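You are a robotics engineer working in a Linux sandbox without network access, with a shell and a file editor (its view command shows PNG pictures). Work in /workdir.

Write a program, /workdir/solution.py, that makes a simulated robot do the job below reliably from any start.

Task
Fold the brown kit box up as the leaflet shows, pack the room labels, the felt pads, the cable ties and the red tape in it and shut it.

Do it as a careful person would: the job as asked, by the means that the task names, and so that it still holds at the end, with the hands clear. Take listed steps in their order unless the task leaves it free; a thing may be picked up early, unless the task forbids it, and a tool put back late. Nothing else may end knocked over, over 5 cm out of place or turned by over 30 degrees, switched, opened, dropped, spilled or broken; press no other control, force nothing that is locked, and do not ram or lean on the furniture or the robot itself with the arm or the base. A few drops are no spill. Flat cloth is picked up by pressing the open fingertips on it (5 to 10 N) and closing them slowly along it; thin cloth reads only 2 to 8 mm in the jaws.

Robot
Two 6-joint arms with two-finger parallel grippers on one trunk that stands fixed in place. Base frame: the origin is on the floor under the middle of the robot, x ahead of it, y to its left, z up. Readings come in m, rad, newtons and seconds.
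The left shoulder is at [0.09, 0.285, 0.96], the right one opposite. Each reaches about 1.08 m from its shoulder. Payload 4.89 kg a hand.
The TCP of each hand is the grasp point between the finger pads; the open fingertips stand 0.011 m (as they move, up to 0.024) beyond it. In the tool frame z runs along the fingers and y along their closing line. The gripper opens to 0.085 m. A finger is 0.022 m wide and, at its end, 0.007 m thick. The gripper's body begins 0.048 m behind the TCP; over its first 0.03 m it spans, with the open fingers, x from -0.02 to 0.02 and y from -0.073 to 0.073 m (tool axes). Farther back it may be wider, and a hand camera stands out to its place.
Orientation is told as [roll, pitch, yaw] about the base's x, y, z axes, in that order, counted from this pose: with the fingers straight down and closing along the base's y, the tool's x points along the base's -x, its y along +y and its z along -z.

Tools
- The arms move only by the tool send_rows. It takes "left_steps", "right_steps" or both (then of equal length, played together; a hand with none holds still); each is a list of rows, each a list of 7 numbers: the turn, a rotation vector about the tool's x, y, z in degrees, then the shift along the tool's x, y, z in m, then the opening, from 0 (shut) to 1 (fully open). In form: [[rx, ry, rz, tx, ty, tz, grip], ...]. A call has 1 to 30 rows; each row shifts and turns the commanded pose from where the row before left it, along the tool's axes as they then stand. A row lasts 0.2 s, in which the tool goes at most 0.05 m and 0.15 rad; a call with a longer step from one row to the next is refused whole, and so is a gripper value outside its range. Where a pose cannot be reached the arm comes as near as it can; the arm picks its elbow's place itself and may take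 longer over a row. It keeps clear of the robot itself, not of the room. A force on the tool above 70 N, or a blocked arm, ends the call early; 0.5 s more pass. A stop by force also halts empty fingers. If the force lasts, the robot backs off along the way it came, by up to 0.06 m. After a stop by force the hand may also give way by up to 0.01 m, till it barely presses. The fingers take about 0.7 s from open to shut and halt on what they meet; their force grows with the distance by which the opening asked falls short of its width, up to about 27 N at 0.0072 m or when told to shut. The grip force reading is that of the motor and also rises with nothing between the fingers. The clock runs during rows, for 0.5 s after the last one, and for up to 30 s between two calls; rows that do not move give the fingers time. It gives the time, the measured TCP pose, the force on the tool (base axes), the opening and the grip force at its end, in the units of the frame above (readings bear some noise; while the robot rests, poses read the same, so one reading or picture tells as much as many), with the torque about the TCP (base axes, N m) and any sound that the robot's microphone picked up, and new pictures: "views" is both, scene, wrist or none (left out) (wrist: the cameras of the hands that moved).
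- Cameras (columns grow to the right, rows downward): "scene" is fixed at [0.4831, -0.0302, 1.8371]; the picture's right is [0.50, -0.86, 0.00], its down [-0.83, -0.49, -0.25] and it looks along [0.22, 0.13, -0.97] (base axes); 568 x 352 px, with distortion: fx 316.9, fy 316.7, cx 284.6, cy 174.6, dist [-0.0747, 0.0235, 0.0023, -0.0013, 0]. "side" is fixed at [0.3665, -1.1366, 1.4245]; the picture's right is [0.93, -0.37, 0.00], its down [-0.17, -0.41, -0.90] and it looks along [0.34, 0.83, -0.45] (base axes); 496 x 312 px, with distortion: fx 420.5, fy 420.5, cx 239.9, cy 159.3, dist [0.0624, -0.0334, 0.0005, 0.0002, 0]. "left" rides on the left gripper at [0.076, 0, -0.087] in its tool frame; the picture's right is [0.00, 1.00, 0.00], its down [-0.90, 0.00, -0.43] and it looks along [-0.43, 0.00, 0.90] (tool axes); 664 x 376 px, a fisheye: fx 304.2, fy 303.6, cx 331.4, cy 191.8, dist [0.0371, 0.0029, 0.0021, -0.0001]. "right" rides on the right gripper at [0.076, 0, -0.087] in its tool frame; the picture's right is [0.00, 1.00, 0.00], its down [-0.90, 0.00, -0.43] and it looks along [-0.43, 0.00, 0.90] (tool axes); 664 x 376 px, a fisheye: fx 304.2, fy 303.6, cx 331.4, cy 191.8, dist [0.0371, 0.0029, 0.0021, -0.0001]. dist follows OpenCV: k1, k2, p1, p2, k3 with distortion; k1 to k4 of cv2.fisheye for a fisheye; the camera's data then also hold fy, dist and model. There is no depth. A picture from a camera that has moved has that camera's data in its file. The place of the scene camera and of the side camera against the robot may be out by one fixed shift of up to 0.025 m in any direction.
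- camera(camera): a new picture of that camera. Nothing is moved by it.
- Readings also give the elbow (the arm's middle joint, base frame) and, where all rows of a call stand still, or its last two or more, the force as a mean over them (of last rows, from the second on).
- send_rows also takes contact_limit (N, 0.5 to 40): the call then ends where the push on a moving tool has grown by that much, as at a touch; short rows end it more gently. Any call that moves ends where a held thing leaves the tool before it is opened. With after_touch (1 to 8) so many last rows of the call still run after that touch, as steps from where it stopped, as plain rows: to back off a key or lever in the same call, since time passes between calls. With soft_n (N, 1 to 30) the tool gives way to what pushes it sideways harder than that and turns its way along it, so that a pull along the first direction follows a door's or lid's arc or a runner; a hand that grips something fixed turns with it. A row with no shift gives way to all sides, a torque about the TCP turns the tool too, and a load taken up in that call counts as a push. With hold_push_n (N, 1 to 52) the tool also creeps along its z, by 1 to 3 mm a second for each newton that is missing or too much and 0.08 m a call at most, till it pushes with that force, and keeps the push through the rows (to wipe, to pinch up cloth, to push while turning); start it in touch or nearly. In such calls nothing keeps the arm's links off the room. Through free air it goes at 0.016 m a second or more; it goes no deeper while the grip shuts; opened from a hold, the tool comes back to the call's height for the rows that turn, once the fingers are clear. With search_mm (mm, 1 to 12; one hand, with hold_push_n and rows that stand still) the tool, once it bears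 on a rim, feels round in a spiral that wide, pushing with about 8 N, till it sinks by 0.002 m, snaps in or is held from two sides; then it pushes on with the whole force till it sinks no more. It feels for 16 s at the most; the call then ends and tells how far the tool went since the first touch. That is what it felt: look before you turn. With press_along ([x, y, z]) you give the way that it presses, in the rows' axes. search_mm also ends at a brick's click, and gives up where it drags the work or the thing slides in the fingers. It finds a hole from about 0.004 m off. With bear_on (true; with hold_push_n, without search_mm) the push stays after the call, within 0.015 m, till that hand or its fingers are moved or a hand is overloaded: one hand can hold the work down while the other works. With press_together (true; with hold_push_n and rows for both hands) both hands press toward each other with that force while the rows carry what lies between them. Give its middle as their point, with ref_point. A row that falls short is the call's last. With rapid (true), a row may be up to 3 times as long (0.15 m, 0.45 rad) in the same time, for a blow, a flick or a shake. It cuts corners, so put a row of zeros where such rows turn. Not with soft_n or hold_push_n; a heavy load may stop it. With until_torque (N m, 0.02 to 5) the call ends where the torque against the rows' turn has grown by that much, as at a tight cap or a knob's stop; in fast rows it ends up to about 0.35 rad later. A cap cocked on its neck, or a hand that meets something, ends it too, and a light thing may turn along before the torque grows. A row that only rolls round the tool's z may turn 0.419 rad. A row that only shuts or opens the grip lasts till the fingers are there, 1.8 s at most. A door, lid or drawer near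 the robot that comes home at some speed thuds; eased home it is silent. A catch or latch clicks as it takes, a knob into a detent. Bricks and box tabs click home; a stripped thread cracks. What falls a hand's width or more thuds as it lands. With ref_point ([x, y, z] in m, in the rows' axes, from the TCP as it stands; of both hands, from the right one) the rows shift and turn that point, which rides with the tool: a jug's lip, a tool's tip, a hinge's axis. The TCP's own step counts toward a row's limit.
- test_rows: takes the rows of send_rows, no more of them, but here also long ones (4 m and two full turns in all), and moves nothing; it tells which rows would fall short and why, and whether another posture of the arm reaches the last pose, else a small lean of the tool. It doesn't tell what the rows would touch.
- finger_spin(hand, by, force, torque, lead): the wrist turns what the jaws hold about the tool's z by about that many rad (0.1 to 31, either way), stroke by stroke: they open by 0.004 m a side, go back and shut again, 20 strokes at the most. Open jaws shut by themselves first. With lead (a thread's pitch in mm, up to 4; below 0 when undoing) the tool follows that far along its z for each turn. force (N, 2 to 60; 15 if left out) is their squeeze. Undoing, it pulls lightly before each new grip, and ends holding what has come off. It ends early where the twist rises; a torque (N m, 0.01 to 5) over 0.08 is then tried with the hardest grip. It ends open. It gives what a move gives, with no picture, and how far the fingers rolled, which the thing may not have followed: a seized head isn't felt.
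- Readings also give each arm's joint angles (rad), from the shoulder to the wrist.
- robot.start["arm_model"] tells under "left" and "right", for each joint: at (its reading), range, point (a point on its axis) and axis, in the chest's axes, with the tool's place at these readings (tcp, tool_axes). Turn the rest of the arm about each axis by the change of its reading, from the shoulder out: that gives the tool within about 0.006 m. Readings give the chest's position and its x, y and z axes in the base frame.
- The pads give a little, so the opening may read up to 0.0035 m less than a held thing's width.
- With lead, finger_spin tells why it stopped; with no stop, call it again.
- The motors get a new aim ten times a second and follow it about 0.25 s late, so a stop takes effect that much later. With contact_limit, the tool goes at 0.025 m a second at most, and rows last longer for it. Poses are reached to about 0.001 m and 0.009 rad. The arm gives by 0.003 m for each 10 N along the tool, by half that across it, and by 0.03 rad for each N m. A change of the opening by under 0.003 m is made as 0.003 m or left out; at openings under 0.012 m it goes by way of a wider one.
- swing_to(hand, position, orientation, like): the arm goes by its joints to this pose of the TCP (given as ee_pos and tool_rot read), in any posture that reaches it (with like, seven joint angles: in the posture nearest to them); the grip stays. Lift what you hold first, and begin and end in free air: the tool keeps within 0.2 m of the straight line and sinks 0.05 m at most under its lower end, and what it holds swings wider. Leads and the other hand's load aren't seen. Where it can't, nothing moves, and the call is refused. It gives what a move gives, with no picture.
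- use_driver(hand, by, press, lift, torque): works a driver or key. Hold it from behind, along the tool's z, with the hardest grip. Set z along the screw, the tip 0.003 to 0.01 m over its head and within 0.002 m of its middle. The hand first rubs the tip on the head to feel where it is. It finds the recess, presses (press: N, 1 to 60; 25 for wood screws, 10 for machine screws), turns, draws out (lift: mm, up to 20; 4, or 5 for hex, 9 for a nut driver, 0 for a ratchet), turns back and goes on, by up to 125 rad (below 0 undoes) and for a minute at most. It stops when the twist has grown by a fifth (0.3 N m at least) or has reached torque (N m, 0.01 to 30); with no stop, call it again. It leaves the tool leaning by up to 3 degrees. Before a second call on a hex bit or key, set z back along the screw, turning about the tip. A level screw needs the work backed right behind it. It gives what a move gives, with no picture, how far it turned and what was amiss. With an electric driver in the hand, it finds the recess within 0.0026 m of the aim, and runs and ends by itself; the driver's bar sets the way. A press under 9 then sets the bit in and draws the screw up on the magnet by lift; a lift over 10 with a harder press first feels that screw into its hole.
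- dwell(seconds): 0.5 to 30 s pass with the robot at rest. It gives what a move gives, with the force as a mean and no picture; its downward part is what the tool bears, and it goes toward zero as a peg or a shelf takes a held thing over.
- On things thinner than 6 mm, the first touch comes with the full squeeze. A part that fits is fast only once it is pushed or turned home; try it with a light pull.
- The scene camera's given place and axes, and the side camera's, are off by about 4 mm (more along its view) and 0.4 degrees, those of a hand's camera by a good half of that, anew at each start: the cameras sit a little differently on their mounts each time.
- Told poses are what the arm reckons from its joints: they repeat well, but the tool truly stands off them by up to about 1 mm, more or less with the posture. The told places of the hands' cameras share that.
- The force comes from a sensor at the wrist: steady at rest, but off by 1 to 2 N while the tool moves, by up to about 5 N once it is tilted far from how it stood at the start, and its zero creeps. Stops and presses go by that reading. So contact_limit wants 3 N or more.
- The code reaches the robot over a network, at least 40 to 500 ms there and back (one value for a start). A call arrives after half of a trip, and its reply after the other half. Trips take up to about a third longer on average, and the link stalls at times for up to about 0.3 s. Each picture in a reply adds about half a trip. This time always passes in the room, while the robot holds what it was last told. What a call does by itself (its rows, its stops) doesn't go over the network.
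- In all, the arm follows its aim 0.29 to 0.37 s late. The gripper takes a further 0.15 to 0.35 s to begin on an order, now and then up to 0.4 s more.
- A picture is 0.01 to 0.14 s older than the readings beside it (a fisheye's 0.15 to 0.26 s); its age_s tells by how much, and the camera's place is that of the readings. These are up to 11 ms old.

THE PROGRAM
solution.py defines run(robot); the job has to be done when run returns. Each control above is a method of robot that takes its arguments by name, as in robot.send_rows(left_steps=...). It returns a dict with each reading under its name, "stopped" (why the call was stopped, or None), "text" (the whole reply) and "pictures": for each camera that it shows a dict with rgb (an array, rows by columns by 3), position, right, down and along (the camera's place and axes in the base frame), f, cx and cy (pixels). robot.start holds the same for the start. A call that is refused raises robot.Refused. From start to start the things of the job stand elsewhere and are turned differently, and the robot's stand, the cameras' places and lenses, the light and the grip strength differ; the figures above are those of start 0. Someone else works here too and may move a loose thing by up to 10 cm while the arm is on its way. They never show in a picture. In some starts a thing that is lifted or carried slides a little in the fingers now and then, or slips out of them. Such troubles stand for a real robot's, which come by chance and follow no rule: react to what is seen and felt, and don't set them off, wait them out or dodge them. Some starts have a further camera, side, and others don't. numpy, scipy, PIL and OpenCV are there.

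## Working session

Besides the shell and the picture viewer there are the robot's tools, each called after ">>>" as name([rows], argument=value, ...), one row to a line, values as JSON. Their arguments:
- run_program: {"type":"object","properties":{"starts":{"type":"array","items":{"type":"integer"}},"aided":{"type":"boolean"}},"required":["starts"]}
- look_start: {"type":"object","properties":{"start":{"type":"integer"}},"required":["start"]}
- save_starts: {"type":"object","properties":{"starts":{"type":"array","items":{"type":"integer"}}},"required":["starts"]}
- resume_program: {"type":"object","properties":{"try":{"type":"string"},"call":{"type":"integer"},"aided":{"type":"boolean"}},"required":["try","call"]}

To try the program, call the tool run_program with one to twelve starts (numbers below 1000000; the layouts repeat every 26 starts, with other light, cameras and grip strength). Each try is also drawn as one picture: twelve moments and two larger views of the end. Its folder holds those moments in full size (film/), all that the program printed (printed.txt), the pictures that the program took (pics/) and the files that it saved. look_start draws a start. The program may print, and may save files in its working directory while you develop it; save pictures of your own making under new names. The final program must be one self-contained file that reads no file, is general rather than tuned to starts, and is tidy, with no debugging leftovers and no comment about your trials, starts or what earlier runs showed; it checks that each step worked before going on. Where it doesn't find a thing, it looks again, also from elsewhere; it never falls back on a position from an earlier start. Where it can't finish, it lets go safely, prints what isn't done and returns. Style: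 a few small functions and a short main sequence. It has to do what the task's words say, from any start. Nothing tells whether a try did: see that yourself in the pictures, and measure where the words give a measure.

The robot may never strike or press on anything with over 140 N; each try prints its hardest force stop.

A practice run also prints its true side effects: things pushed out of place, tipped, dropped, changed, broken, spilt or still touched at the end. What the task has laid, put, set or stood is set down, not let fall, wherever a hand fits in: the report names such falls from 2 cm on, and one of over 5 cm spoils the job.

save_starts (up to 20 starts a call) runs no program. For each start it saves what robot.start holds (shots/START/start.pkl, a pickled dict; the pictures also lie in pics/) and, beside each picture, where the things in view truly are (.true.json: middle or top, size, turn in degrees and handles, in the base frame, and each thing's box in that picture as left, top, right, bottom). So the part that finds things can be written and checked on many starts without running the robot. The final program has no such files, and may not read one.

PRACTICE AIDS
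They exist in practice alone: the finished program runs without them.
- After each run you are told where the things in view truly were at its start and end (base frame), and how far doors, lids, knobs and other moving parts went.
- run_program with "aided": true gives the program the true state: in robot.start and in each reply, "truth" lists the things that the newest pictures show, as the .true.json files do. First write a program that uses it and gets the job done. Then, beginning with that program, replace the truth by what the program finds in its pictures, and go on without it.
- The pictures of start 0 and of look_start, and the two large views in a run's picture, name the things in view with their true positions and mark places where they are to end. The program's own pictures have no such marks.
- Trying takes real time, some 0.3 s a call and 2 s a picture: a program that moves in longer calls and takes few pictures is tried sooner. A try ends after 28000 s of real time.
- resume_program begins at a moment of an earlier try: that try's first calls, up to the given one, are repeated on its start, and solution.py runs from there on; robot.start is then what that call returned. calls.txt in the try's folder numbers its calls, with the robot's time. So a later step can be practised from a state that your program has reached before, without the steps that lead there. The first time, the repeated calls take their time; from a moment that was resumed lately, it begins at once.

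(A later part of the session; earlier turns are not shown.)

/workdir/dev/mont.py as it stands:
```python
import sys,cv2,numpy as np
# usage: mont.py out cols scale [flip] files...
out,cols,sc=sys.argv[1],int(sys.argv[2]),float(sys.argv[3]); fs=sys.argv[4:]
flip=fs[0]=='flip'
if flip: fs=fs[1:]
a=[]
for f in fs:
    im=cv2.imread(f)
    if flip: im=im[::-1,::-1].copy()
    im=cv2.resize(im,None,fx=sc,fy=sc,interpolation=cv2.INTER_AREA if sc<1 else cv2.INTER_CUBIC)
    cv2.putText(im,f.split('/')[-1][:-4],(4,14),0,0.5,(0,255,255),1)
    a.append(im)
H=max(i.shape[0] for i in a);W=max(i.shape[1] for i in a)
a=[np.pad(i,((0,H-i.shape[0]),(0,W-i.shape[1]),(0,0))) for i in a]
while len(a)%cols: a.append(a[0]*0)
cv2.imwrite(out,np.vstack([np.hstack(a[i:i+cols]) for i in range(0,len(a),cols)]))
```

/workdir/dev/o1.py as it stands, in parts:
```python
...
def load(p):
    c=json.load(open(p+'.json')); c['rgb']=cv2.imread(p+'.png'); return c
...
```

```bash
cd /workdir; cat dev/e12.py; cat dev/e11.py; cat dev/e14.py; cat dev/ls.py; python3 dev/ls.py; ls runs; ls shots/0 shots/0/pics
```

```text
def cs(a): return np.array([0, np.cos(np.radians(a)), np.sin(np.radians(a))])
def run(robot):
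    b = X(robot); b.grip['left']=0; b.upd()
    b.hide=('right front ear','left front ear','front wall','wall top','inner wall','right side','left side')
    V = axes([0,0,-1],[1,0,0]); H = np.array([0,86.5,1.5])
    Q = axes(-cs(45), [1,0,0]); f = np.sign(Q[1,1])
    def tip(bw, lid, s): return b.P(H+55*cs(bw)+s*cs(bw+lid)-2.5*cs(bw+lid+90), Q, 85, f)
    def wedge(bw, lid): return b.P(H+55*cs(bw)+163*cs(bw+lid)-2*cs(135)-22*cs(45), Q, 85, f)
    b.go('right', [b.P((0,340,150),Q,85,f), b.P((0,320,7),Q,85,f), b.P((0,290,7),Q,85,f)]+STILL*2, v=0.03); b.say('under','right')
    b.go('right', [wedge(bw,lid) for bw, lid in ((12,0),(20,3),(28,6),(36,9))]+[tip(bw,10,s) for bw,s in ((45,135),(55,125),(65,115),(75,105),(82,100),(90,100))]+[tip(90,15,100)], v=0.03)
    b.dwell(8); b.say('dwell','right')
    b.go('right', [tip(bw,0,100) for bw in (90,75,60,52)]+STILL, views='both'); b.say('back','right')
    S = axes([0,0.3,-1],[0,-1,0])
    b.go('left', [b.P((0,-83,25),V,30)]+STILL*3+[b.P((0,-83,70),V,30), b.P((0,-130,80),V,30), b.P((0,-130,70),S,70), b.P((0,-130,30),S,70)]); b.say('out','left')
    b.go('left', [b.P((0,-100,25),S,70)]+STILL*2, views='both', v=0.01); b.say('stop','left')
    for bw, lid, s in ((65,5,100),(80,8,100),(90,15,100),(90,30,100),(90,42,100),(90,52,100),(90,62,100),(90,70,100),(90,77,100),(90,84,100),(90,88,100),(90,91,100),(90,94,100)):
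        b.go('right', [tip(bw,lid,s)]+STILL*2, v=0.015); b.say('tip %d %d'%(bw,lid),'right')
        if np.linalg.norm(b.last['right_force']) > 15: break
    b.look('side')
    b.go('right', [tip(90,80,100)]+STILL*2+[b.P((0,150,200),Q,85)], v=0.02); b.say('free','right')
    b.dwell(10); b.look('side', 'scene', 'left'); b.say('end','right')
def flap(s, h, name, y, xd, edge, top, pre=6, dwell=10, w2=35):
    par, p, u = PAN[name]; u = np.array([*u,0.]); p = np.array([*p,1.5]); t = np.cross([0,0,1],u)
    p = p + y*np.abs(t); L = edge - abs(p@u)
    R = axes(-0.05*u-[0,0,1], xd); f = np.sign(R[:,1]@u)
    Z = np.array([0,0,1.])
    pt = lambda r, z, w=85: s.P(p+u*r+Z*(z-1.5), R, w, f)
    arc = lambda a, r, n=0, dz=0, w=85: pt(r*np.cos(np.radians(a))+n*np.sin(np.radians(a)), 1.5+dz+r*np.sin(np.radians(a))-n*np.cos(np.radians(a)), w)
    s.go(h, [pt(L+8,110), pt(L+8,12)])
    for k in range(3):
        s.go(h, [pt(L+7,4), pt(L+6,-3)]+[pt(r,-3) for r in np.linspace(L+3,L-pre,3)]+STILL*2); s.say('edge', h)
        s.go(h, [pt(L-pre,10)]+STILL*3); s.say('lift', h)
        if (s.B@u)@s.last[h+'_force'] > 2.5: break
        s.go(h, [pt(L+8,12)], views='scene'); s.upd(0)
    else: raise SystemError('no lift')
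    s.go(h, [arc(a,L-pre,0,-2) for a in range(18,61,6)]); s.say('60', h)
    s.go(h, [arc(a,L-9.5,1.5,0,w) for a, w in zip(np.linspace(70,top,14), np.interp(np.linspace(70,top,14),[80,130],[85,w2]))]+STILL*2); s.dwell(dwell); s.say('over', h)
    s.go(h, [arc(a,L-9.5,1.5,0,w2) for a in np.linspace(top,80,7)]+[pt(15,50,w2), pt(15,110,w2)], views='both'); s.say('free', h)
def run(robot):
    b = X(robot); b.upd()
    b.hide=('right back ear','left back ear','right front ear','left front ear','front wall','wall top','inner wall','right side','left side')
    b.release('right'); b.go('right', [b.P((0,330,150), axes([0,0,-1],[0,1,0]))], views='both'); b.upd(0)
    b.hold('left', 0, 175, [0,0.55,-1], [0,-1,0]); b.upd()
    flap(b, 'right', 'left lid wing', 266, [0,1,0], 140, 160); b.upd(0)
    flap(b, 'right', 'right lid wing', 266, [0,1,0], 140, 160); b.upd(0)
    flap(b, 'right', 'lid flap', 0, [1,0,0], 349, 175); b.upd(0)
    b.release('left'); b.look('side')
def run(robot):
    b = Y(robot); b.upd(); h='right'
    def drag(N, d, turn, y=60):
        b.upd()
        b.go(h, [b.P((0,y,100),V,85), b.P((0,y,14),V,85)]+STILL*3); f0=np.array(b.last[h+'_force'])
        b.go(h, [b.P((0,y,-10),V,85)], v=0.003, contact_limit=4); b.say('touch',h)
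        F=b.last[h+'_force'][2]-f0[2]
        b.go(h, [(b.cmd[h][0]-[0,0,(N-F)*0.0005],None,None)]+STILL*3); b.say('press',h)
        o0=b.o.copy(); p=b.cmd[h][0]; T=rot([0,0,1],turn)
        want=o0+(p-o0)+np.array(d)+T@(o0-p); 
        b.go(h, [(p+np.array(d)/2, rot([0,0,1],turn/2)@b.cmd[h][1], None)], v=0.01, w=0.05); b.say('half',h)
        b.go(h, [(p+d, rot([0,0,1],turn/2)@b.cmd[h][1], None)]+STILL*2, v=0.01, w=0.05); b.say('moved',h); log('want', want)
        b.go(h, [b.up(h,100)], sync=True, views='wrist'); b.say('off',h)
    drag(8, [-0.05,0,0], 0); drag(15, [0,0.04,0], 20); drag(25, [0.03,-0.03,0], -30); drag(15,[0.03,0,0],10,y=0)
import json,glob
for s in range(26):
    T={}
    for f in glob.glob(f'shots/{s}/pics/*.true.json'):
        for t in json.load(open(f))['things']: T[t['name']]=t
    b=T.get('brown kit box'); tr=T.get('goods tray')
    print(s,b and (b['centre'][:2],b['yaw']), tr and (tr['centre'][:2],tr['yaw']), len(glob.glob(f'shots/{s}/pics/*side.png')))
0 ([0.773, -0.065], 152.0) ([0.8, 0.285], -90.0) 1
1 ([0.831, 0.005], 179.0) None 1
2 ([0.763, -0.087], 165.0) ([0.772, 0.322], -84.0) 1
3 ([0.459, -0.62], 159.0) None 1
4 ([0.788, -0.102], -156.0) None 1
5 ([0.816, 0.022], -174.0) ([0.776, 0.317], -89.0) 1
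6 ([0.823, -0.036], 156.0) ([0.739, 0.393], 8.0) 1
7 ([0.796, -0.054], -175.0) ([0.783, 0.329], -91.0) 1
8 ([0.805, -0.023], 165.0) None 1
9 ([0.829, -0.036], 145.0) ([0.773, 0.377], -93.0) 1
10 ([0.83, -0.028], 156.0) ([0.788, 0.315], -83.0) 1
11 ([0.822, -0.13], 170.0) None 1
12 ([0.803, 0.038], 179.0) None 1
13 ([0.791, 0.053], 160.0) ([0.839, 0.366], -87.0) 1
14 ([0.792, -0.118], 177.0) ([0.8, 0.285], -90.0) 1
15 ([0.767, -0.038], -162.0) ([0.791, 0.305], -85.0) 1
16 ([0.788, -0.033], 164.0) ([0.779, 0.412], -13.0) 1
17 ([0.784, -0.031], -159.0) ([0.761, 0.367], -84.0) 1
18 ([0.81, -0.044], -161.0) ([0.761, 0.31], -83.0) 1
19 ([0.746, -0.049], -176.0) ([0.79, 0.326], -91.0) 1
20 ([0.779, 0.016], 161.0) ([0.8, 0.385], -90.0) 1
21 ([0.765, 0.047], 180.0) None 1
22 ([0.796, -0.082], 164.0) ([0.8, 0.285], -90.0) 1
23 ([0.811, -0.09], 172.0) ([0.8, 0.285], -90.0) 1
24 ([0.464, -0.622], 123.0) None 1
25 ([0.808, -0.068], 154.0) ([0.738, 0.339], -169.0) 1
003_start0
004_start0
005_start1
006_start1
006_start12
006_start21
007_start1
008_start1
009_start1
010_start1
011_start1
012_start1
013_start19
014_start14
014_start19
015_start19
016_start14
016_start7
017_start14
018_start14
019_start14
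020_start14
021_start14
022_start14
023_start14
024_start14
025_start14
026_start14
027_start14
028_start14
029_start14
030_start14
031_start14
032_start14
033_start14
034_start14
035_start14
036_start14
037_start14
038_start14
039_start14
shots/0:
pics
start.pkl

shots/0/pics:
000_left.json
000_left.png
000_left.true.json
000_right.json
000_right.png
000_right.true.json
000_scene.json
000_scene.png
000_scene.true.json
000_side.json
000_side.png
000_side.true.json
```

View /workdir/start0/pics/000_scene.png

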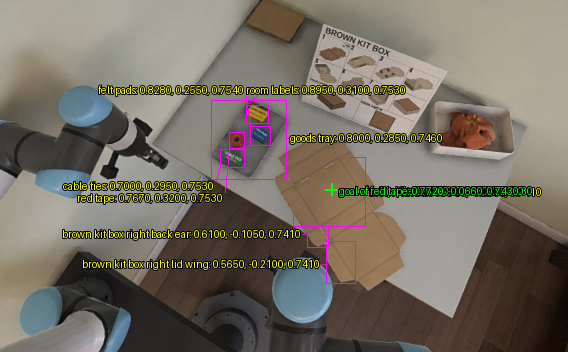

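```bash
cd /workdir; ls runs/038_start14/pics/*.png | xargs -n1 basename | tr '\n' ' '; echo; ls runs/003_start0/pics/*.png runs/005_start1/pics/*.png | tr '\n' ' '; python3 -c "
import pickle
s=pickle.load(open('shots/0/start.pkl','rb'))
print(s.keys()); print(s['arm_model']['right']); print({k:(v if k!='rgb' else v.shape) for k,v in s['pictures']['left'].items()})
"; cat shots/0/pics/000_scene.true.json | head -c 1500
```

```text
152_left.png 152_scene.png 153_scene.png 156_right.png 156_scene.png 167_side.png 168_scene.png 169_right.png 171_side.png 172_scene.png 178_right.png 178_scene.png 186_right.png 194_right.png 198_right.png 200_scene.png 201_side.png 209_right.png 209_scene.png 211_scene.png 212_left.png 216_left.png 221_left.png 225_left.png 230_left.png 231_scene.png 232_side.png 235_right.png 237_side.png 238_scene.png 239_left.png 249_left.png 249_scene.png 256_left.png 256_scene.png 257_right.png 257_scene.png 259_side.png 260_scene.png 
runs/003_start0/pics/000_left.png runs/003_start0/pics/000_right.png runs/003_start0/pics/000_scene.png runs/003_start0/pics/000_side.png runs/003_start0/pics/002_right.png runs/003_start0/pics/002_scene.png runs/003_start0/pics/003_right.png runs/003_start0/pics/003_scene.png runs/003_start0/pics/004_right.png runs/003_start0/pics/004_scene.png runs/003_start0/pics/005_right.png runs/003_start0/pics/005_scene.png runs/003_start0/pics/006_right.png runs/003_start0/pics/006_scene.png runs/003_start0/pics/007_right.png runs/003_start0/pics/007_scene.png runs/005_start1/pics/000_left.png runs/005_start1/pics/000_right.png runs/005_start1/pics/000_scene.png runs/005_start1/pics/000_side.png runs/005_start1/pics/012_right.png runs/005_start1/pics/012_scene.png runs/005_start1/pics/013_scene.png runs/005_start1/pics/014_scene.png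 runs/005_start1/pics/015_scene.png runs/005_start1/pics/016_scene.png runs/005_start1/pics/017_scene.png runs/005_start1/pics/018_scene.png runs/005_start1/pics/019_scene.png runs/005_start1/pics/020_scene.png runs/005_start1/pics/021_scene.png runs/005_start1/pics/022_scene.png runs/005_start1/pics/023_right.png runs/005_start1/pics/023_scene.png runs/005_start1/pics/026_scene.png dict_keys(['stopped', 'text', 'clock', 'left_ee_pos', 'left_tool_rot', 'left_force', 'left_moment', 'left_gripper_width', 'left_finger_force', 'left_joint angles', 'left_elbow', 'right_ee_pos', 'right_tool_rot', 'right_force', 'right_moment', 'right_gripper_width', 'right_finger_force', 'right_joint angles', 'right_elbow', 'chest position', 'chest axes', 'pictures', 'arm_model'])
{'at': [0.43389, 0.04328, 0.0, 1.5303, 1.57411, 1.5708, 0.43389], 'range': [[-2.96706, 2.96706], [-1.65806, 1.95477], [0.0, 0.0], [0.03491, 2.86234], [-1.15192, 4.76475], [-2.96706, 2.96706], [-3.05433, 3.05433]], 'point': [[0.06, -0.42, 0.0], [0.002, -0.2948, 0.0], [0.002, -0.2948, 0.0], [0.0738, -0.4059, 0.4246], [0.4294, -0.2411, 0.4235], [0.376, -0.1259, 0.4235], [0.4668, -0.0838, 0.3235]], 'axis': [[0.0, 0.0, 1.0], [-0.4204, 0.9073, 0.0], [0.0, 0.0, 0.0], [-0.4204, 0.9073, 0.0], [0.4204, -0.9073, 0.0], [-0.9073, -0.4204, -0.0004], [0.0003, 0.0001, -1.0]], 'slides': [False, False, False, False, False, False, False], 'tcp': [0.4669, -0.0838, 0.1815], 'tool_axes': [[-1.0, 0.0, -0.0003], [0.0, 1.0, 0.0001], [0.0003, 0.0001, -1.0]]}
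{'position': array([0.4568, 0.3863, 1.1621]), 'right': array([ 3.e-04,  1.e+00, -4.e-04]), 'down': array([ 9.030e-01, -1.000e-04,  4.296e-01]), 'along': array([ 4.296e-01, -5.000e-04, -9.030e-01]), 'f': 304.2, 'cx': 331.4, 'cy': 191.8, 'fy': 303.6, 'dist': array([ 0.0371,  0.0029,  0.0021, -0.0001]), 'model': 'fisheye', 'age_s': 0.226, 'rgb': (376, 664, 3)}
{"time_s": 0.0, "things": [{"name": "brown kit box", "centre": [0.773, -0.065, 0.741], "size": [0.193, 0.173, 0.003], "yaw": 152.0, "tilt": 0, "foot_top_z": [0.74, 0.743], "box": [293, 157, 365, 226]}, {"name": "room labels", "centre": [0.895, 0.31, 0.753], "size": [0.07, 0.045, 0.018], "yaw": -87.0, "tilt": 0, "foot_top_z": [0.744, 0.762], "box": [246, 105, 268, 123]}, {"name": "brown kit box inside", "top": [0.772, -0.066, 0.743], "size": [0.166, 0.136], "yaw": 152.0}, {"name": "felt pads", "centre": [0.828, 0.255, 0.754], "size": [0.055, 0.045, 0.02], "yaw": -95.0, "tilt": 0, "foot_top_z": [0.744, 0.764], "box": [250, 126, 270, 145]}, {"name": "cable ties", "centre": [0.7, 0.295, 0.753], "size": [0.08, 0.03, 0.018], "yaw": -88.0, "tilt": 0, "foot_top_z": [0.744, 0.762], "box": [220, 149, 244, 167]}, {"name": "red tape", "centre": [0.767, 0.32, 0.753], "size": [0.054, 0.054, 0.019], "yaw": -90.0, "tilt": 0, "foot_top_z": [0.744, 0.763], "box": [229, 132, 244, 148]}, {"name": "brown kit box right back ear", "centre": [0.61, -0.105, 0.741], "handles": [[0.603, -0.127, 0.741]], "moves": "turns", "axis": [-0.88, 0.48, 0.0], "pivot": [0.623, -0.078, 0.741], "now": 0.0, "shut_open": [90.0, 0.0], "box": [307, 226, 328, 247]}, {"name": "brown kit box right lid wing", "centre": [0.565, -0.21, 0.741], "handles": [[0.543, -0.213, 0.741]], "moves": "turns", "axis": [0.48, 0.88, 0.0], "pivot": [0.585, -0.217, 0.741], "now": 0.0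, "shut_open": [90.0, 0.0], "box": [326, 241, 355, 283]}, {"
```

```bash
cd /workdir; python3 dev/mont.py view/a.png 3 1 shots/{1,3,6,9,13,24}/pics/000_scene.png
```

```text
(no output)
```

View /workdir/view/a.png

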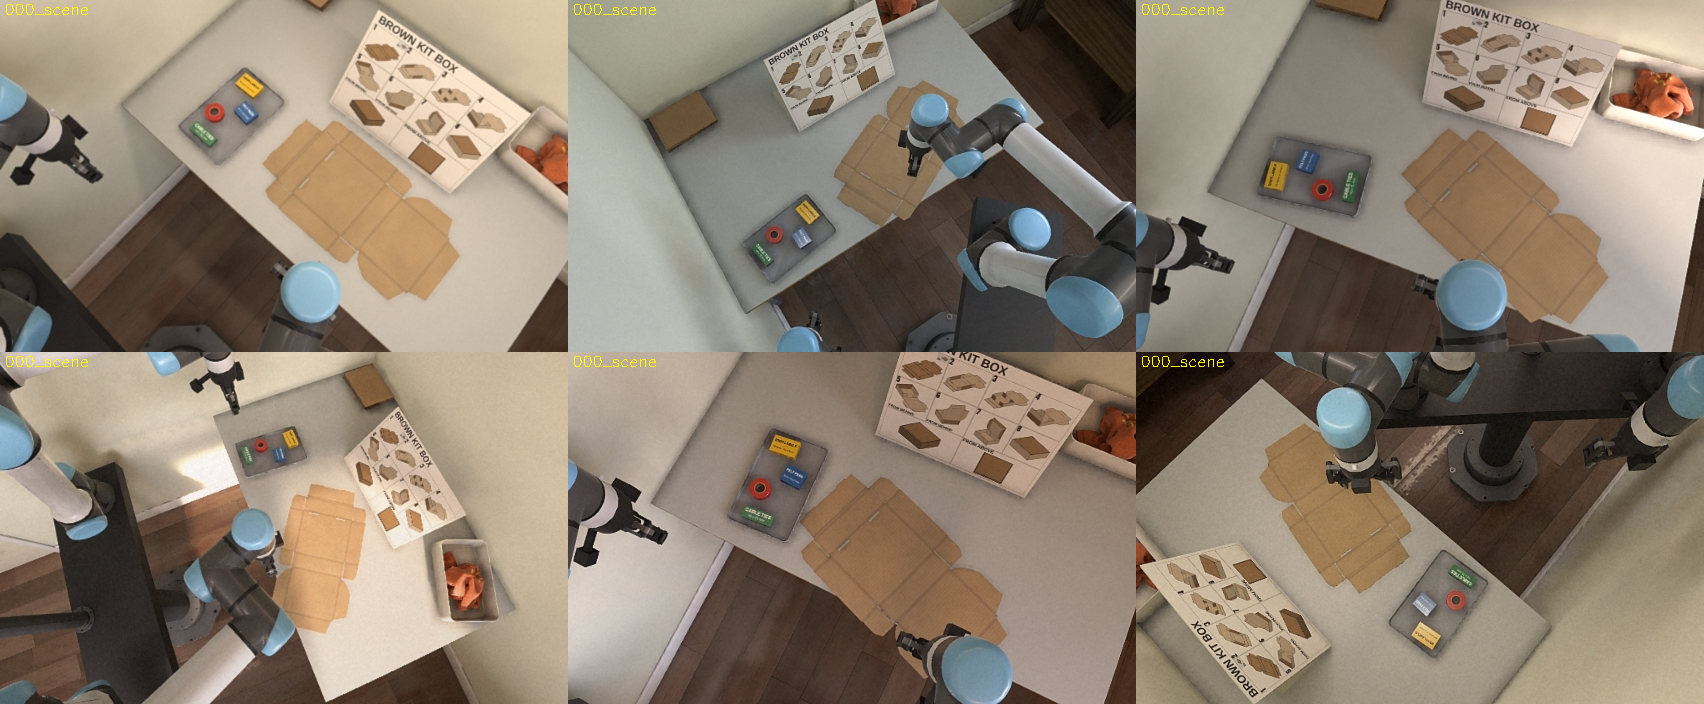

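```bash
cd /workdir; p=runs/038_start14/pics; python3 dev/mont.py view/a.png 3 0.9 $p/{152_left,156_right,178_right,198_right,209_right,212_left,230_left,256_left,257_right}.png
```

```text
(no output)
```

View /workdir/view/a.png

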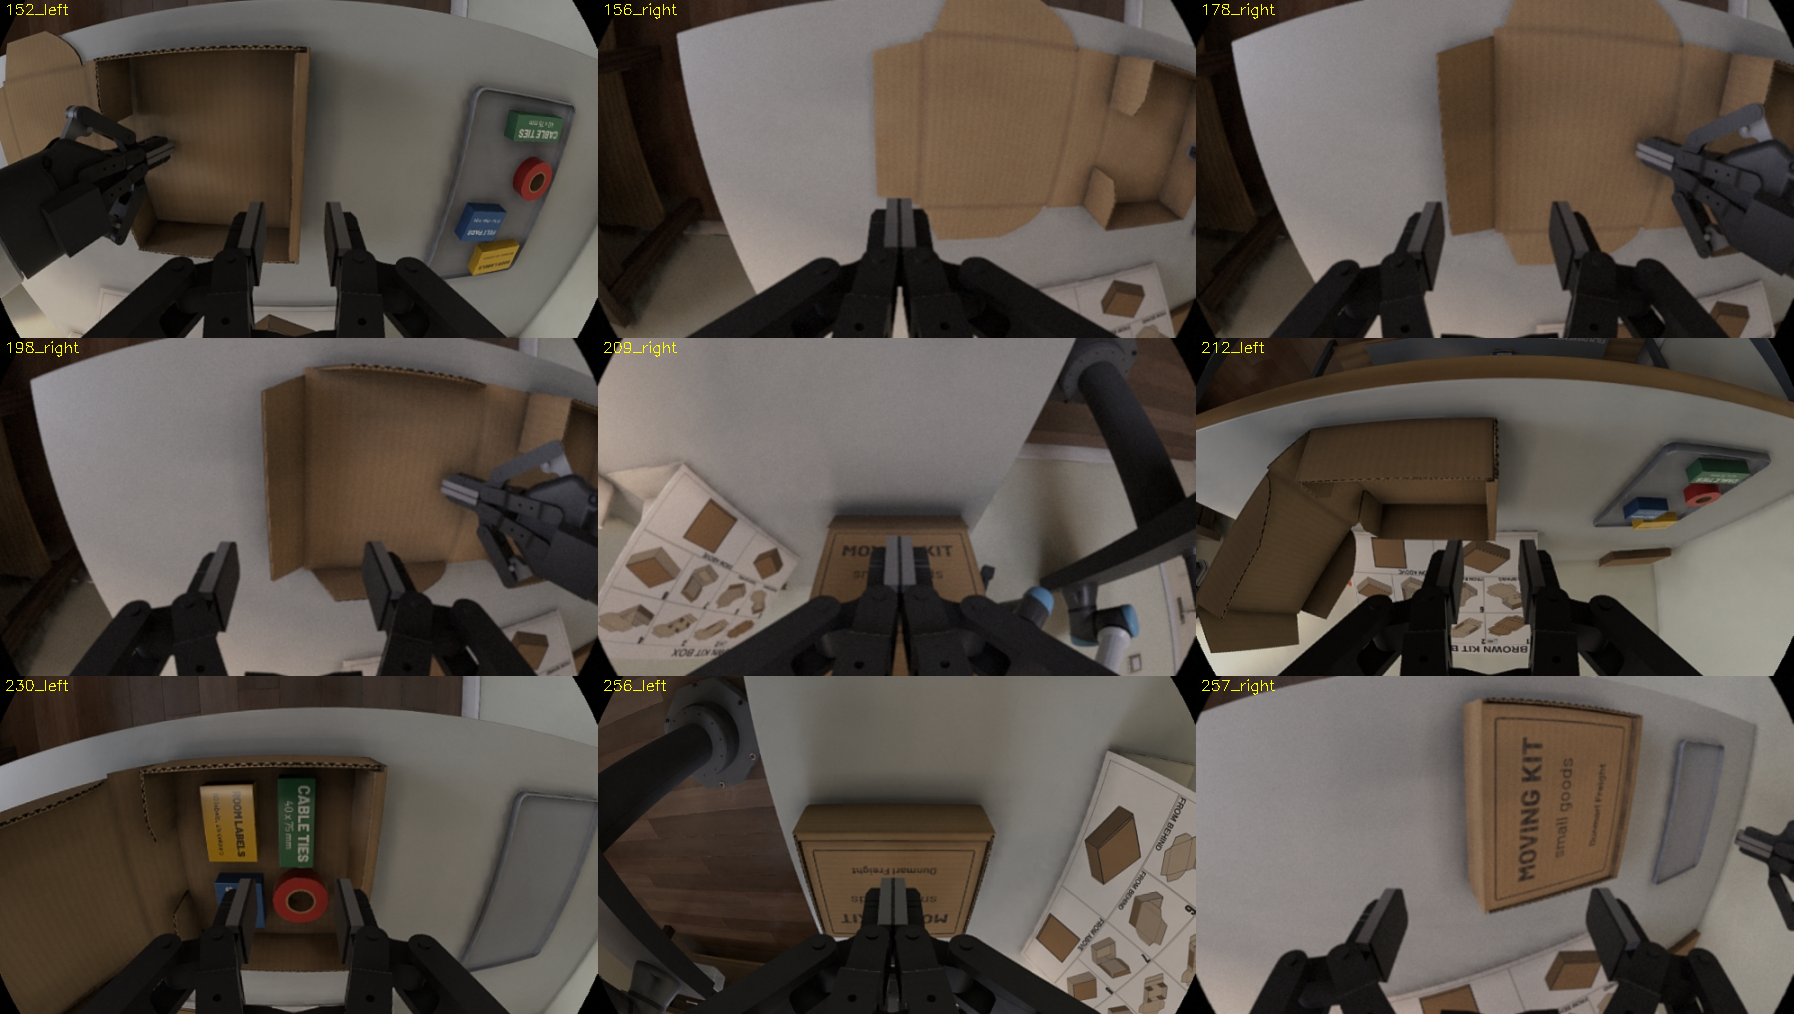

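```bash
cd /workdir; python3 - <<'E'
import pickle,json,glob,numpy as np
s=pickle.load(open('shots/0/start.pkl','rb'))
print(s['arm_model']['left']['point'], s['arm_model']['left']['range'])
for k in range(26):
    T={}
    for f in glob.glob(f'shots/{k}/pics/*.true.json'):
        for t in json.load(open(f))['things']: T[t['name']]=t
    st=pickle.load(open(f'shots/{k}/start.pkl','rb'))
    g=[T[n]['centre'][:2]+[T[n]['yaw']] for n in ('room labels','felt pads','cable ties','red tape') if n in T]
    print(k, T['brown kit box']['foot_top_z'][0], st['arm_model']['left']['point'][0], st['chest position'], g, np.round(st['left_ee_pos'],2), np.round(st['right_ee_pos'],2))
E
ls runs/003_start0/pics runs/038_start14/pics | grep -c true; grep -h "over\|free" runs/02[0-4]_start14/log.txt runs/01[3-6]*/log.txt | cut -c1-150 | head -30
```

```text
[[0.06, 0.42, 0.0], [0.0897, 0.2852, 0.0], [0.0897, 0.2852, 0.0], [0.0303, 0.4063, 0.4238], [0.4076, 0.4893, 0.3574], [0.4349, 0.3653, 0.3574], [0.5326, 0.3868, 0.2574]] [[-2.96706, 2.96706], [-1.65806, 1.95477], [0.0, 0.0], [0.03491, 2.86234], [-1.15192, 4.76475], [-2.96706, 2.96706], [-3.05433, 3.05433]]
0 0.74 [0.06, 0.42, 0.0] [-0.0001, 0.0, 0.9602] [[0.895, 0.31, -87.0], [0.828, 0.255, -95.0], [0.7, 0.295, -88.0], [0.767, 0.32, -90.0]] [0.53 0.39 1.08] [ 0.47 -0.08  1.14]
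1 0.74 [0.06, 0.42, 0.0] [0.0, 0.0, 0.9602] [[0.89, 0.394, -89.0], [0.821, 0.341, -97.0], [0.694, 0.386, -90.0], [0.762, 0.408, -92.0]] [0.44 0.41 1.03] [ 0.55 -0.09  0.98]
2 0.74 [0.06, 0.42, 0.0] [-0.0001, -0.0, 0.96] [[0.864, 0.357, -81.0], [0.803, 0.295, -89.0], [0.672, 0.322, -82.0], [0.736, 0.353, -84.0]] [0.6  0.37 1.04] [ 0.55 -0.08  1.07]
3 0.74 [0.06, 0.42, 0.0] [-0.0, 0.0001, 0.9599] [[0.696, -0.392, 145.0], [0.694, -0.305, 137.0], [0.804, -0.229, 144.0], [0.782, -0.297, 142.0]] [ 0.56 -0.02  1.04] [ 0.4  -0.55  1.02]
4 0.74 [0.06, 0.42, 0.0] [-0.0002, -0.0, 0.96] [[0.889, 0.337, -93.0], [0.816, 0.289, -101.0], [0.693, 0.341, -94.0], [0.762, 0.359, -96.0]] [0.54 0.43 1.13] [ 0.56 -0.05  1.05]
5 0.74 [0.06, 0.42, 0.0] [0.0, -0.0001, 0.9602] [[0.87, 0.344, -86.0], [0.804, 0.287, -94.0], [0.676, 0.324, -87.0], [0.742, 0.351, -89.0]] [0.48 0.43 0.99] [ 0.55 -0.09  1.02]
6 0.74 [0.06, 0.42, 0.0] [-0.0001, 0.0001, 0.96] [[0.702, 0.484, 11.0], [0.765, 0.425, 3.0], [0.743, 0.293, 10.0], [0.709, 0.356, 8.0]] [0.47 0.45 0.98] [ 0.56 -0.03  1.05]
7 0.74 [0.06, 0.42, 0.0] [0.0002, -0.0, 0.9599] [[0.878, 0.352, -88.0], [0.81, 0.298, -96.0], [0.683, 0.341, -89.0], [0.751, 0.364, -91.0]] [0.61 0.42 1.03] [ 0.55 -0.13  1.06]
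8 0.74 [0.06, 0.42, 0.0] [-0.0002, -0.0001, 0.96] [[0.895, 0.31, -87.0], [0.828, 0.255, -95.0], [0.7, 0.295, -88.0], [0.767, 0.32, -90.0]] [0.56 0.38 1.1 ] [ 0.62 -0.1   1.04]
9 0.74 [0.06, 0.42, 0.0] [0.0001, -0.0001, 0.9601] [[0.869, 0.396, -90.0], [0.799, 0.345, -98.0], [0.674, 0.392, -91.0], [0.742, 0.413, -93.0]] [0.67 0.42 1.06] [ 0.6  -0.06  1.02]
10 0.74 [0.06, 0.42, 0.0] [0.0001, -0.0001, 0.9598] [[0.879, 0.352, -80.0], [0.82, 0.288, -88.0], [0.688, 0.312, -81.0], [0.751, 0.345, -83.0]] [0.45 0.33 1.02] [ 0.61 -0.1   1.06]
11 0.74 [0.06, 0.42, 0.0] [0.0, 0.0001, 0.9601] [[0.859, 0.338, -84.0], [0.795, 0.279, -92.0], [0.665, 0.313, -85.0], [0.731, 0.341, -87.0]] [0.45 0.33 1.11] [ 0.54 -0.13  1.07]
12 0.74 [0.06, 0.42, 0.0] [-0.0001, -0.0001, 0.96] [[0.792, 0.481, 1.0], [0.844, 0.412, -7.0], [0.799, 0.285, 0.0], [0.776, 0.353, -2.0]] [0.51 0.51 1.08] [ 0.56 -0.01  1.02]
13 0.74 [0.06, 0.42, 0.0] [0.0001, 0.0002, 0.9598] [[0.933, 0.397, -84.0], [0.869, 0.338, -92.0], [0.739, 0.371, -85.0], [0.804, 0.399, -87.0]] [0.59 0.48 1.03] [ 0.62 -0.11  1.01]
14 0.74 [0.06, 0.42, 0.0] [-0.0001, -0.0, 0.96] [[0.895, 0.31, -87.0], [0.828, 0.255, -95.0], [0.7, 0.295, -88.0], [0.767, 0.32, -90.0]] [0.59 0.36 1.13] [ 0.53 -0.17  1.12]
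15 0.74 [0.06, 0.42, 0.0] [0.0, 0.0, 0.96] [[0.883, 0.338, -82.0], [0.822, 0.277, -90.0], [0.691, 0.306, -83.0], [0.755, 0.337, -85.0]] [0.6  0.42 1.11] [ 0.47 -0.06  1.14]
16 0.74 [0.06, 0.42, 0.0] [0.0, 0.0001, 0.96] [[0.777, 0.51, -10.0], [0.815, 0.432, -18.0], [0.746, 0.317, -11.0], [0.738, 0.388, -13.0]] [0.54 0.42 1.03] [ 0.56 -0.02  1.05]
17 0.74 [0.06, 0.42, 0.0] [-0.0001, 0.0003, 0.9599] [[0.853, 0.402, -81.0], [0.792, 0.34, -89.0], [0.66, 0.366, -82.0], [0.724, 0.398, -84.0]] [0.58 0.37 1.03] [ 0.56 -0.04  1.07]
18 0.74 [0.06, 0.42, 0.0] [-0.0003, -0.0001, 0.96] [[0.853, 0.346, -80.0], [0.793, 0.284, -88.0], [0.661, 0.308, -81.0], [0.725, 0.341, -83.0]] [0.6  0.38 1.04] [ 0.6  -0.13  0.99]
19 0.74 [0.06, 0.42, 0.0] [0.0001, -0.0, 0.9599] [[0.885, 0.35, -88.0], [0.817, 0.296, -96.0], [0.69, 0.337, -89.0], [0.757, 0.361, -91.0]] [0.54 0.4  1.05] [ 0.56 -0.06  1.01]
20 0.74 [0.06, 0.42, 0.0] [-0.0001, -0.0001, 0.9601] [[0.895, 0.41, -87.0], [0.828, 0.355, -95.0], [0.7, 0.395, -88.0], [0.767, 0.42, -90.0]] [0.49 0.39 1.06] [ 0.55 -0.09  1.12]
21 0.74 [0.06, 0.42, 0.0] [-0.0001, -0.0001, 0.9599] [[0.913, 0.394, -79.0], [0.855, 0.33, -87.0], [0.722, 0.352, -80.0], [0.785, 0.386, -82.0]] [0.48 0.44 1.07] [ 0.55 -0.08  1.04]
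22 0.74 [0.06, 0.42, 0.0] [0.0001, 0.0001, 0.9601] [[0.895, 0.31, -87.0], [0.828, 0.255, -95.0], [0.7, 0.295, -88.0], [0.767, 0.32, -90.0]] [0.6  0.31 1.13] [ 0.55 -0.12  1.06]
23 0.74 [0.06, 0.42, 0.0] [-0.0001, 0.0001, 0.9601] [[0.895, 0.31, -87.0], [0.828, 0.255, -95.0], [0.7, 0.295, -88.0], [0.767, 0.32, -90.0]] [0.53 0.35 1.04] [ 0.53 -0.18  1.1 ]
24 0.74 [0.06, 0.42, 0.0] [0.0002, 0.0001, 0.9599] [[0.81, -0.403, -127.0], [0.724, -0.402, -135.0], [0.652, -0.289, -128.0], [0.719, -0.313, -130.0]] [ 0.47 -0.01  1.14] [ 0.47 -0.51  1.1 ]
25 0.74 [0.06, 0.42, 0.0] [-0.0001, 0.0001, 0.96] [[0.781, 0.25, -166.0], [0.714, 0.305, -174.0], [0.729, 0.439, -167.0], [0.766, 0.378, -169.0]] [0.68 0.42 1.03] [ 0.59 -0.1   1.06]
0
free t161 e [0 0 0] F [-0.5, 0.5, -0.6] w85.1  [0.733, -0.058, 0.741] 179.0 0 LBE=91 LFE=89 RBE=57 LS=66 RS=66 RFE=89 WT=3 IW=-2 
free t187 e [-1  0  0] F [-0.6, 0.3, -1.0] w30.1  [0.733, -0.058, 0.741] 179.0 0 LBE=91 LFE=89 RBE=57 LS=66 RS=66 RFE=89 WT=3 IW=-2 
free t167 e [-1  0  0] F [-0.3, -0.2, -0.9] w85.1  [0.733, -0.058, 0.741] 179.0 0 LBE=91 LFE=89 RBE=57 LS=66 RS=66 RFE=89 WT=3 IW=46 
free t193 e [-1  0  0] F [-0.5, 0.1, -0.5] w30.1  [0.733, -0.058, 0.741] 179.0 0 LBE=91 LFE=89 RBE=57 LS=66 RS=66 RFE=89 WT=3 IW=46 
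free t160 e [-1  0  0] F [-0.1, 0.2, -0.7] w85.1  [0.733, -0.058, 0.741] 179.0 0 LBE=91 LFE=89 RBE=57 LS=66 RS=66 RFE=89 WT=2 IW=34 
free t175 e [-1  0  0] F [-0.6, 1.1, -0.5] w49.7  [0.733, -0.058, 0.741] 180.0 0 LBE=91 LFE=89 RBE=57 LS=66 RS=66 FW=43 RFE=89 WT=3 IW=37 
free t209 e [-1 -1  1] F [-0.6, 0.0, -0.3] w30.4  [0.733, -0.058, 0.741] 180.0 0 LBE=90 LFE=89 RBE=57 LS=68 RS=69 FW=54 RFE=89 WT=3 IW=47 
   free t36 e [0 0 0] F [-0.1, 0.3, 0.5] w85.1  [0.794, -0.118, 0.741] 178.0 0 RS=74 RFE=-1 RBE=-1 
   free t53 e [ 0 -1  0] F [0.4, 0.3, 0.4] w85.1  [0.794, -0.118, 0.741] 178.0 0 RS=80 RFE=-1 RBE=-1 
   free t90 e [0 0 0] F [0.7, 0.3, 0.7] w85.1  [0.794, -0.118, 0.741] 178.0 0 RS=81 RFE=-1 RBE=-1 
   free t97 e [0 0 0] F [0.3, 0.0, 0.5] w85.1  [0.794, -0.118, 0.741] 178.0 0 RS=83 RFE=-6 RBE=-6 
   free t104 e [0 0 0] F [0.8, 0.5, 0.4] w85.1  [0.794, -0.118, 0.741] 178.0 0 RS=86 RFE=-22 RBE=-22 
   free t110 e [ 0 -1  0] F [0.4, -0.1, 1.1] w85.1  [0.794, -0.118, 0.741] 178.0 0 RS=90 RFE=-36 RBE=-36 
   free t132 e [1 0 0] F [0.6, 0.6, 0.4] w85.1  [0.794, -0.118, 0.741] 178.0 0 RS=96 RFE=-44 RBE=-44 
   free t139 e [1 0 0] F [0.9, 0.0, 1.0] w85.1  [0.794, -0.118, 0.741] 178.0 0 RS=96 RFE=-44 RBE=-44 
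over t36 e [0 1 3] F [-4.3, -0.3, 6.3] w85.1  [0.794, -0.118, 0.741] 178.0 0 RBE=-12 RS=141 RFE=-12 
free t38 e [0 0 1] F [0.5, 0.1, 0.3] w85.1  [0.794, -0.118, 0.741] 178.0 0 RBE=-1 RS=84 RFE=-1 
free t50 e [0 0 0] F [0.4, 0.4, 0.0] w60.5  [0.732, -0.059, 0.742] 180.0 0 RBE=-1 RS=84 RFE=-1 
over t87 e [2 0 4] F [3.8, -0.4, 6.0] w85.1  [0.731, -0.059, 0.741] 179.0 0 RBE=-1 RS=83 RFE=-1 LFE=-7 LS=138 LBE=-7 
free t90 e [1 0 0] F [0.2, -0.3, 0.3] w85.1  [0.731, -0.059, 0.741] 179.0 0 RBE=-1 RS=83 RFE=-1 LFE=-1 LS=82 LBE=-1 
free t102 e [1 0 0] F [-0.2, 0.8, 0.3] w70.0  [0.734, -0.057, 0.741] -180.0 0 RBE=3 RS=84 RFE=-1 FW=1 WT=1 LFE=-1 LS=82 LBE=-1 
free t112 e [ 1 -1  0] F [0.6, -0.1, 0.0] w70.0  [0.739, -0.049, 0.741] -175.0 0 RBE=3 RS=83 RFE=-1 FW=1 WT=1 LFE=-1 LS=82 LBE=5 
free t140 e [ 1 -1  1] F [-0.3, 0.4, -0.9] w70.3  [0.738, -0.057, 0.741] -173.0 0 RBE=3 RS=84 RFE=2 WT=1 IW=1 LFE=-1 LS=82 LBE=5 
free t150 e [1 0 2] F [0.0, 0.4, -0.7] w70.7  [0.74, -0.07, 0.741] -177.0 0 RBE=3 RS=83 RFE=2 IW=1 LFE=3 LS=82 LBE=4 LID=1 
free t164 e [1 0 1] F [-0.4, -0.4, -0.6] w85.1  [0.74, -0.069, 0.741] -177.0 0 RBE=3 RS=83 RFE=2 WT=1 IW=36 LFE=3 LS=82 LBE=4 LID=1 
free t180 e [1 0 1] F [-1.0, 0.2, -0.3] w49.7  [0.74, -0.068, 0.741] -177.0 0 RBE=5 RS=58 RFE=57 FW=42 WT=5 IW=38 LFE=45 LS=28 LBE=7 LID=1 
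free t208 e [ 0 -1 -3] F [-0.4, 0.2, -0.5] w29.7  [0.742, -0.063, 0.741] -177.0 0 RBE=5 RS=73 RFE=82 FW=57 WT=5 IW=41 LFE=66 LS=28 LBE=6 LID=1 
over t24 e [-1  0  1] F [-0.2, 0.0, -0.1] w85.2  [0.75, -0.048, 0.741] -175.0 0  
free t27 e [0 0 1] F [-0.4, -0.2, 0.1] w85.2  [0.75, -0.048, 0.741] -175.0 0  
over t41 e [0 0 3] F [2.2, -0.2, 3.2] w85.2  [0.747, -0.048, 0.741] -176.0 0 LS=124 
```

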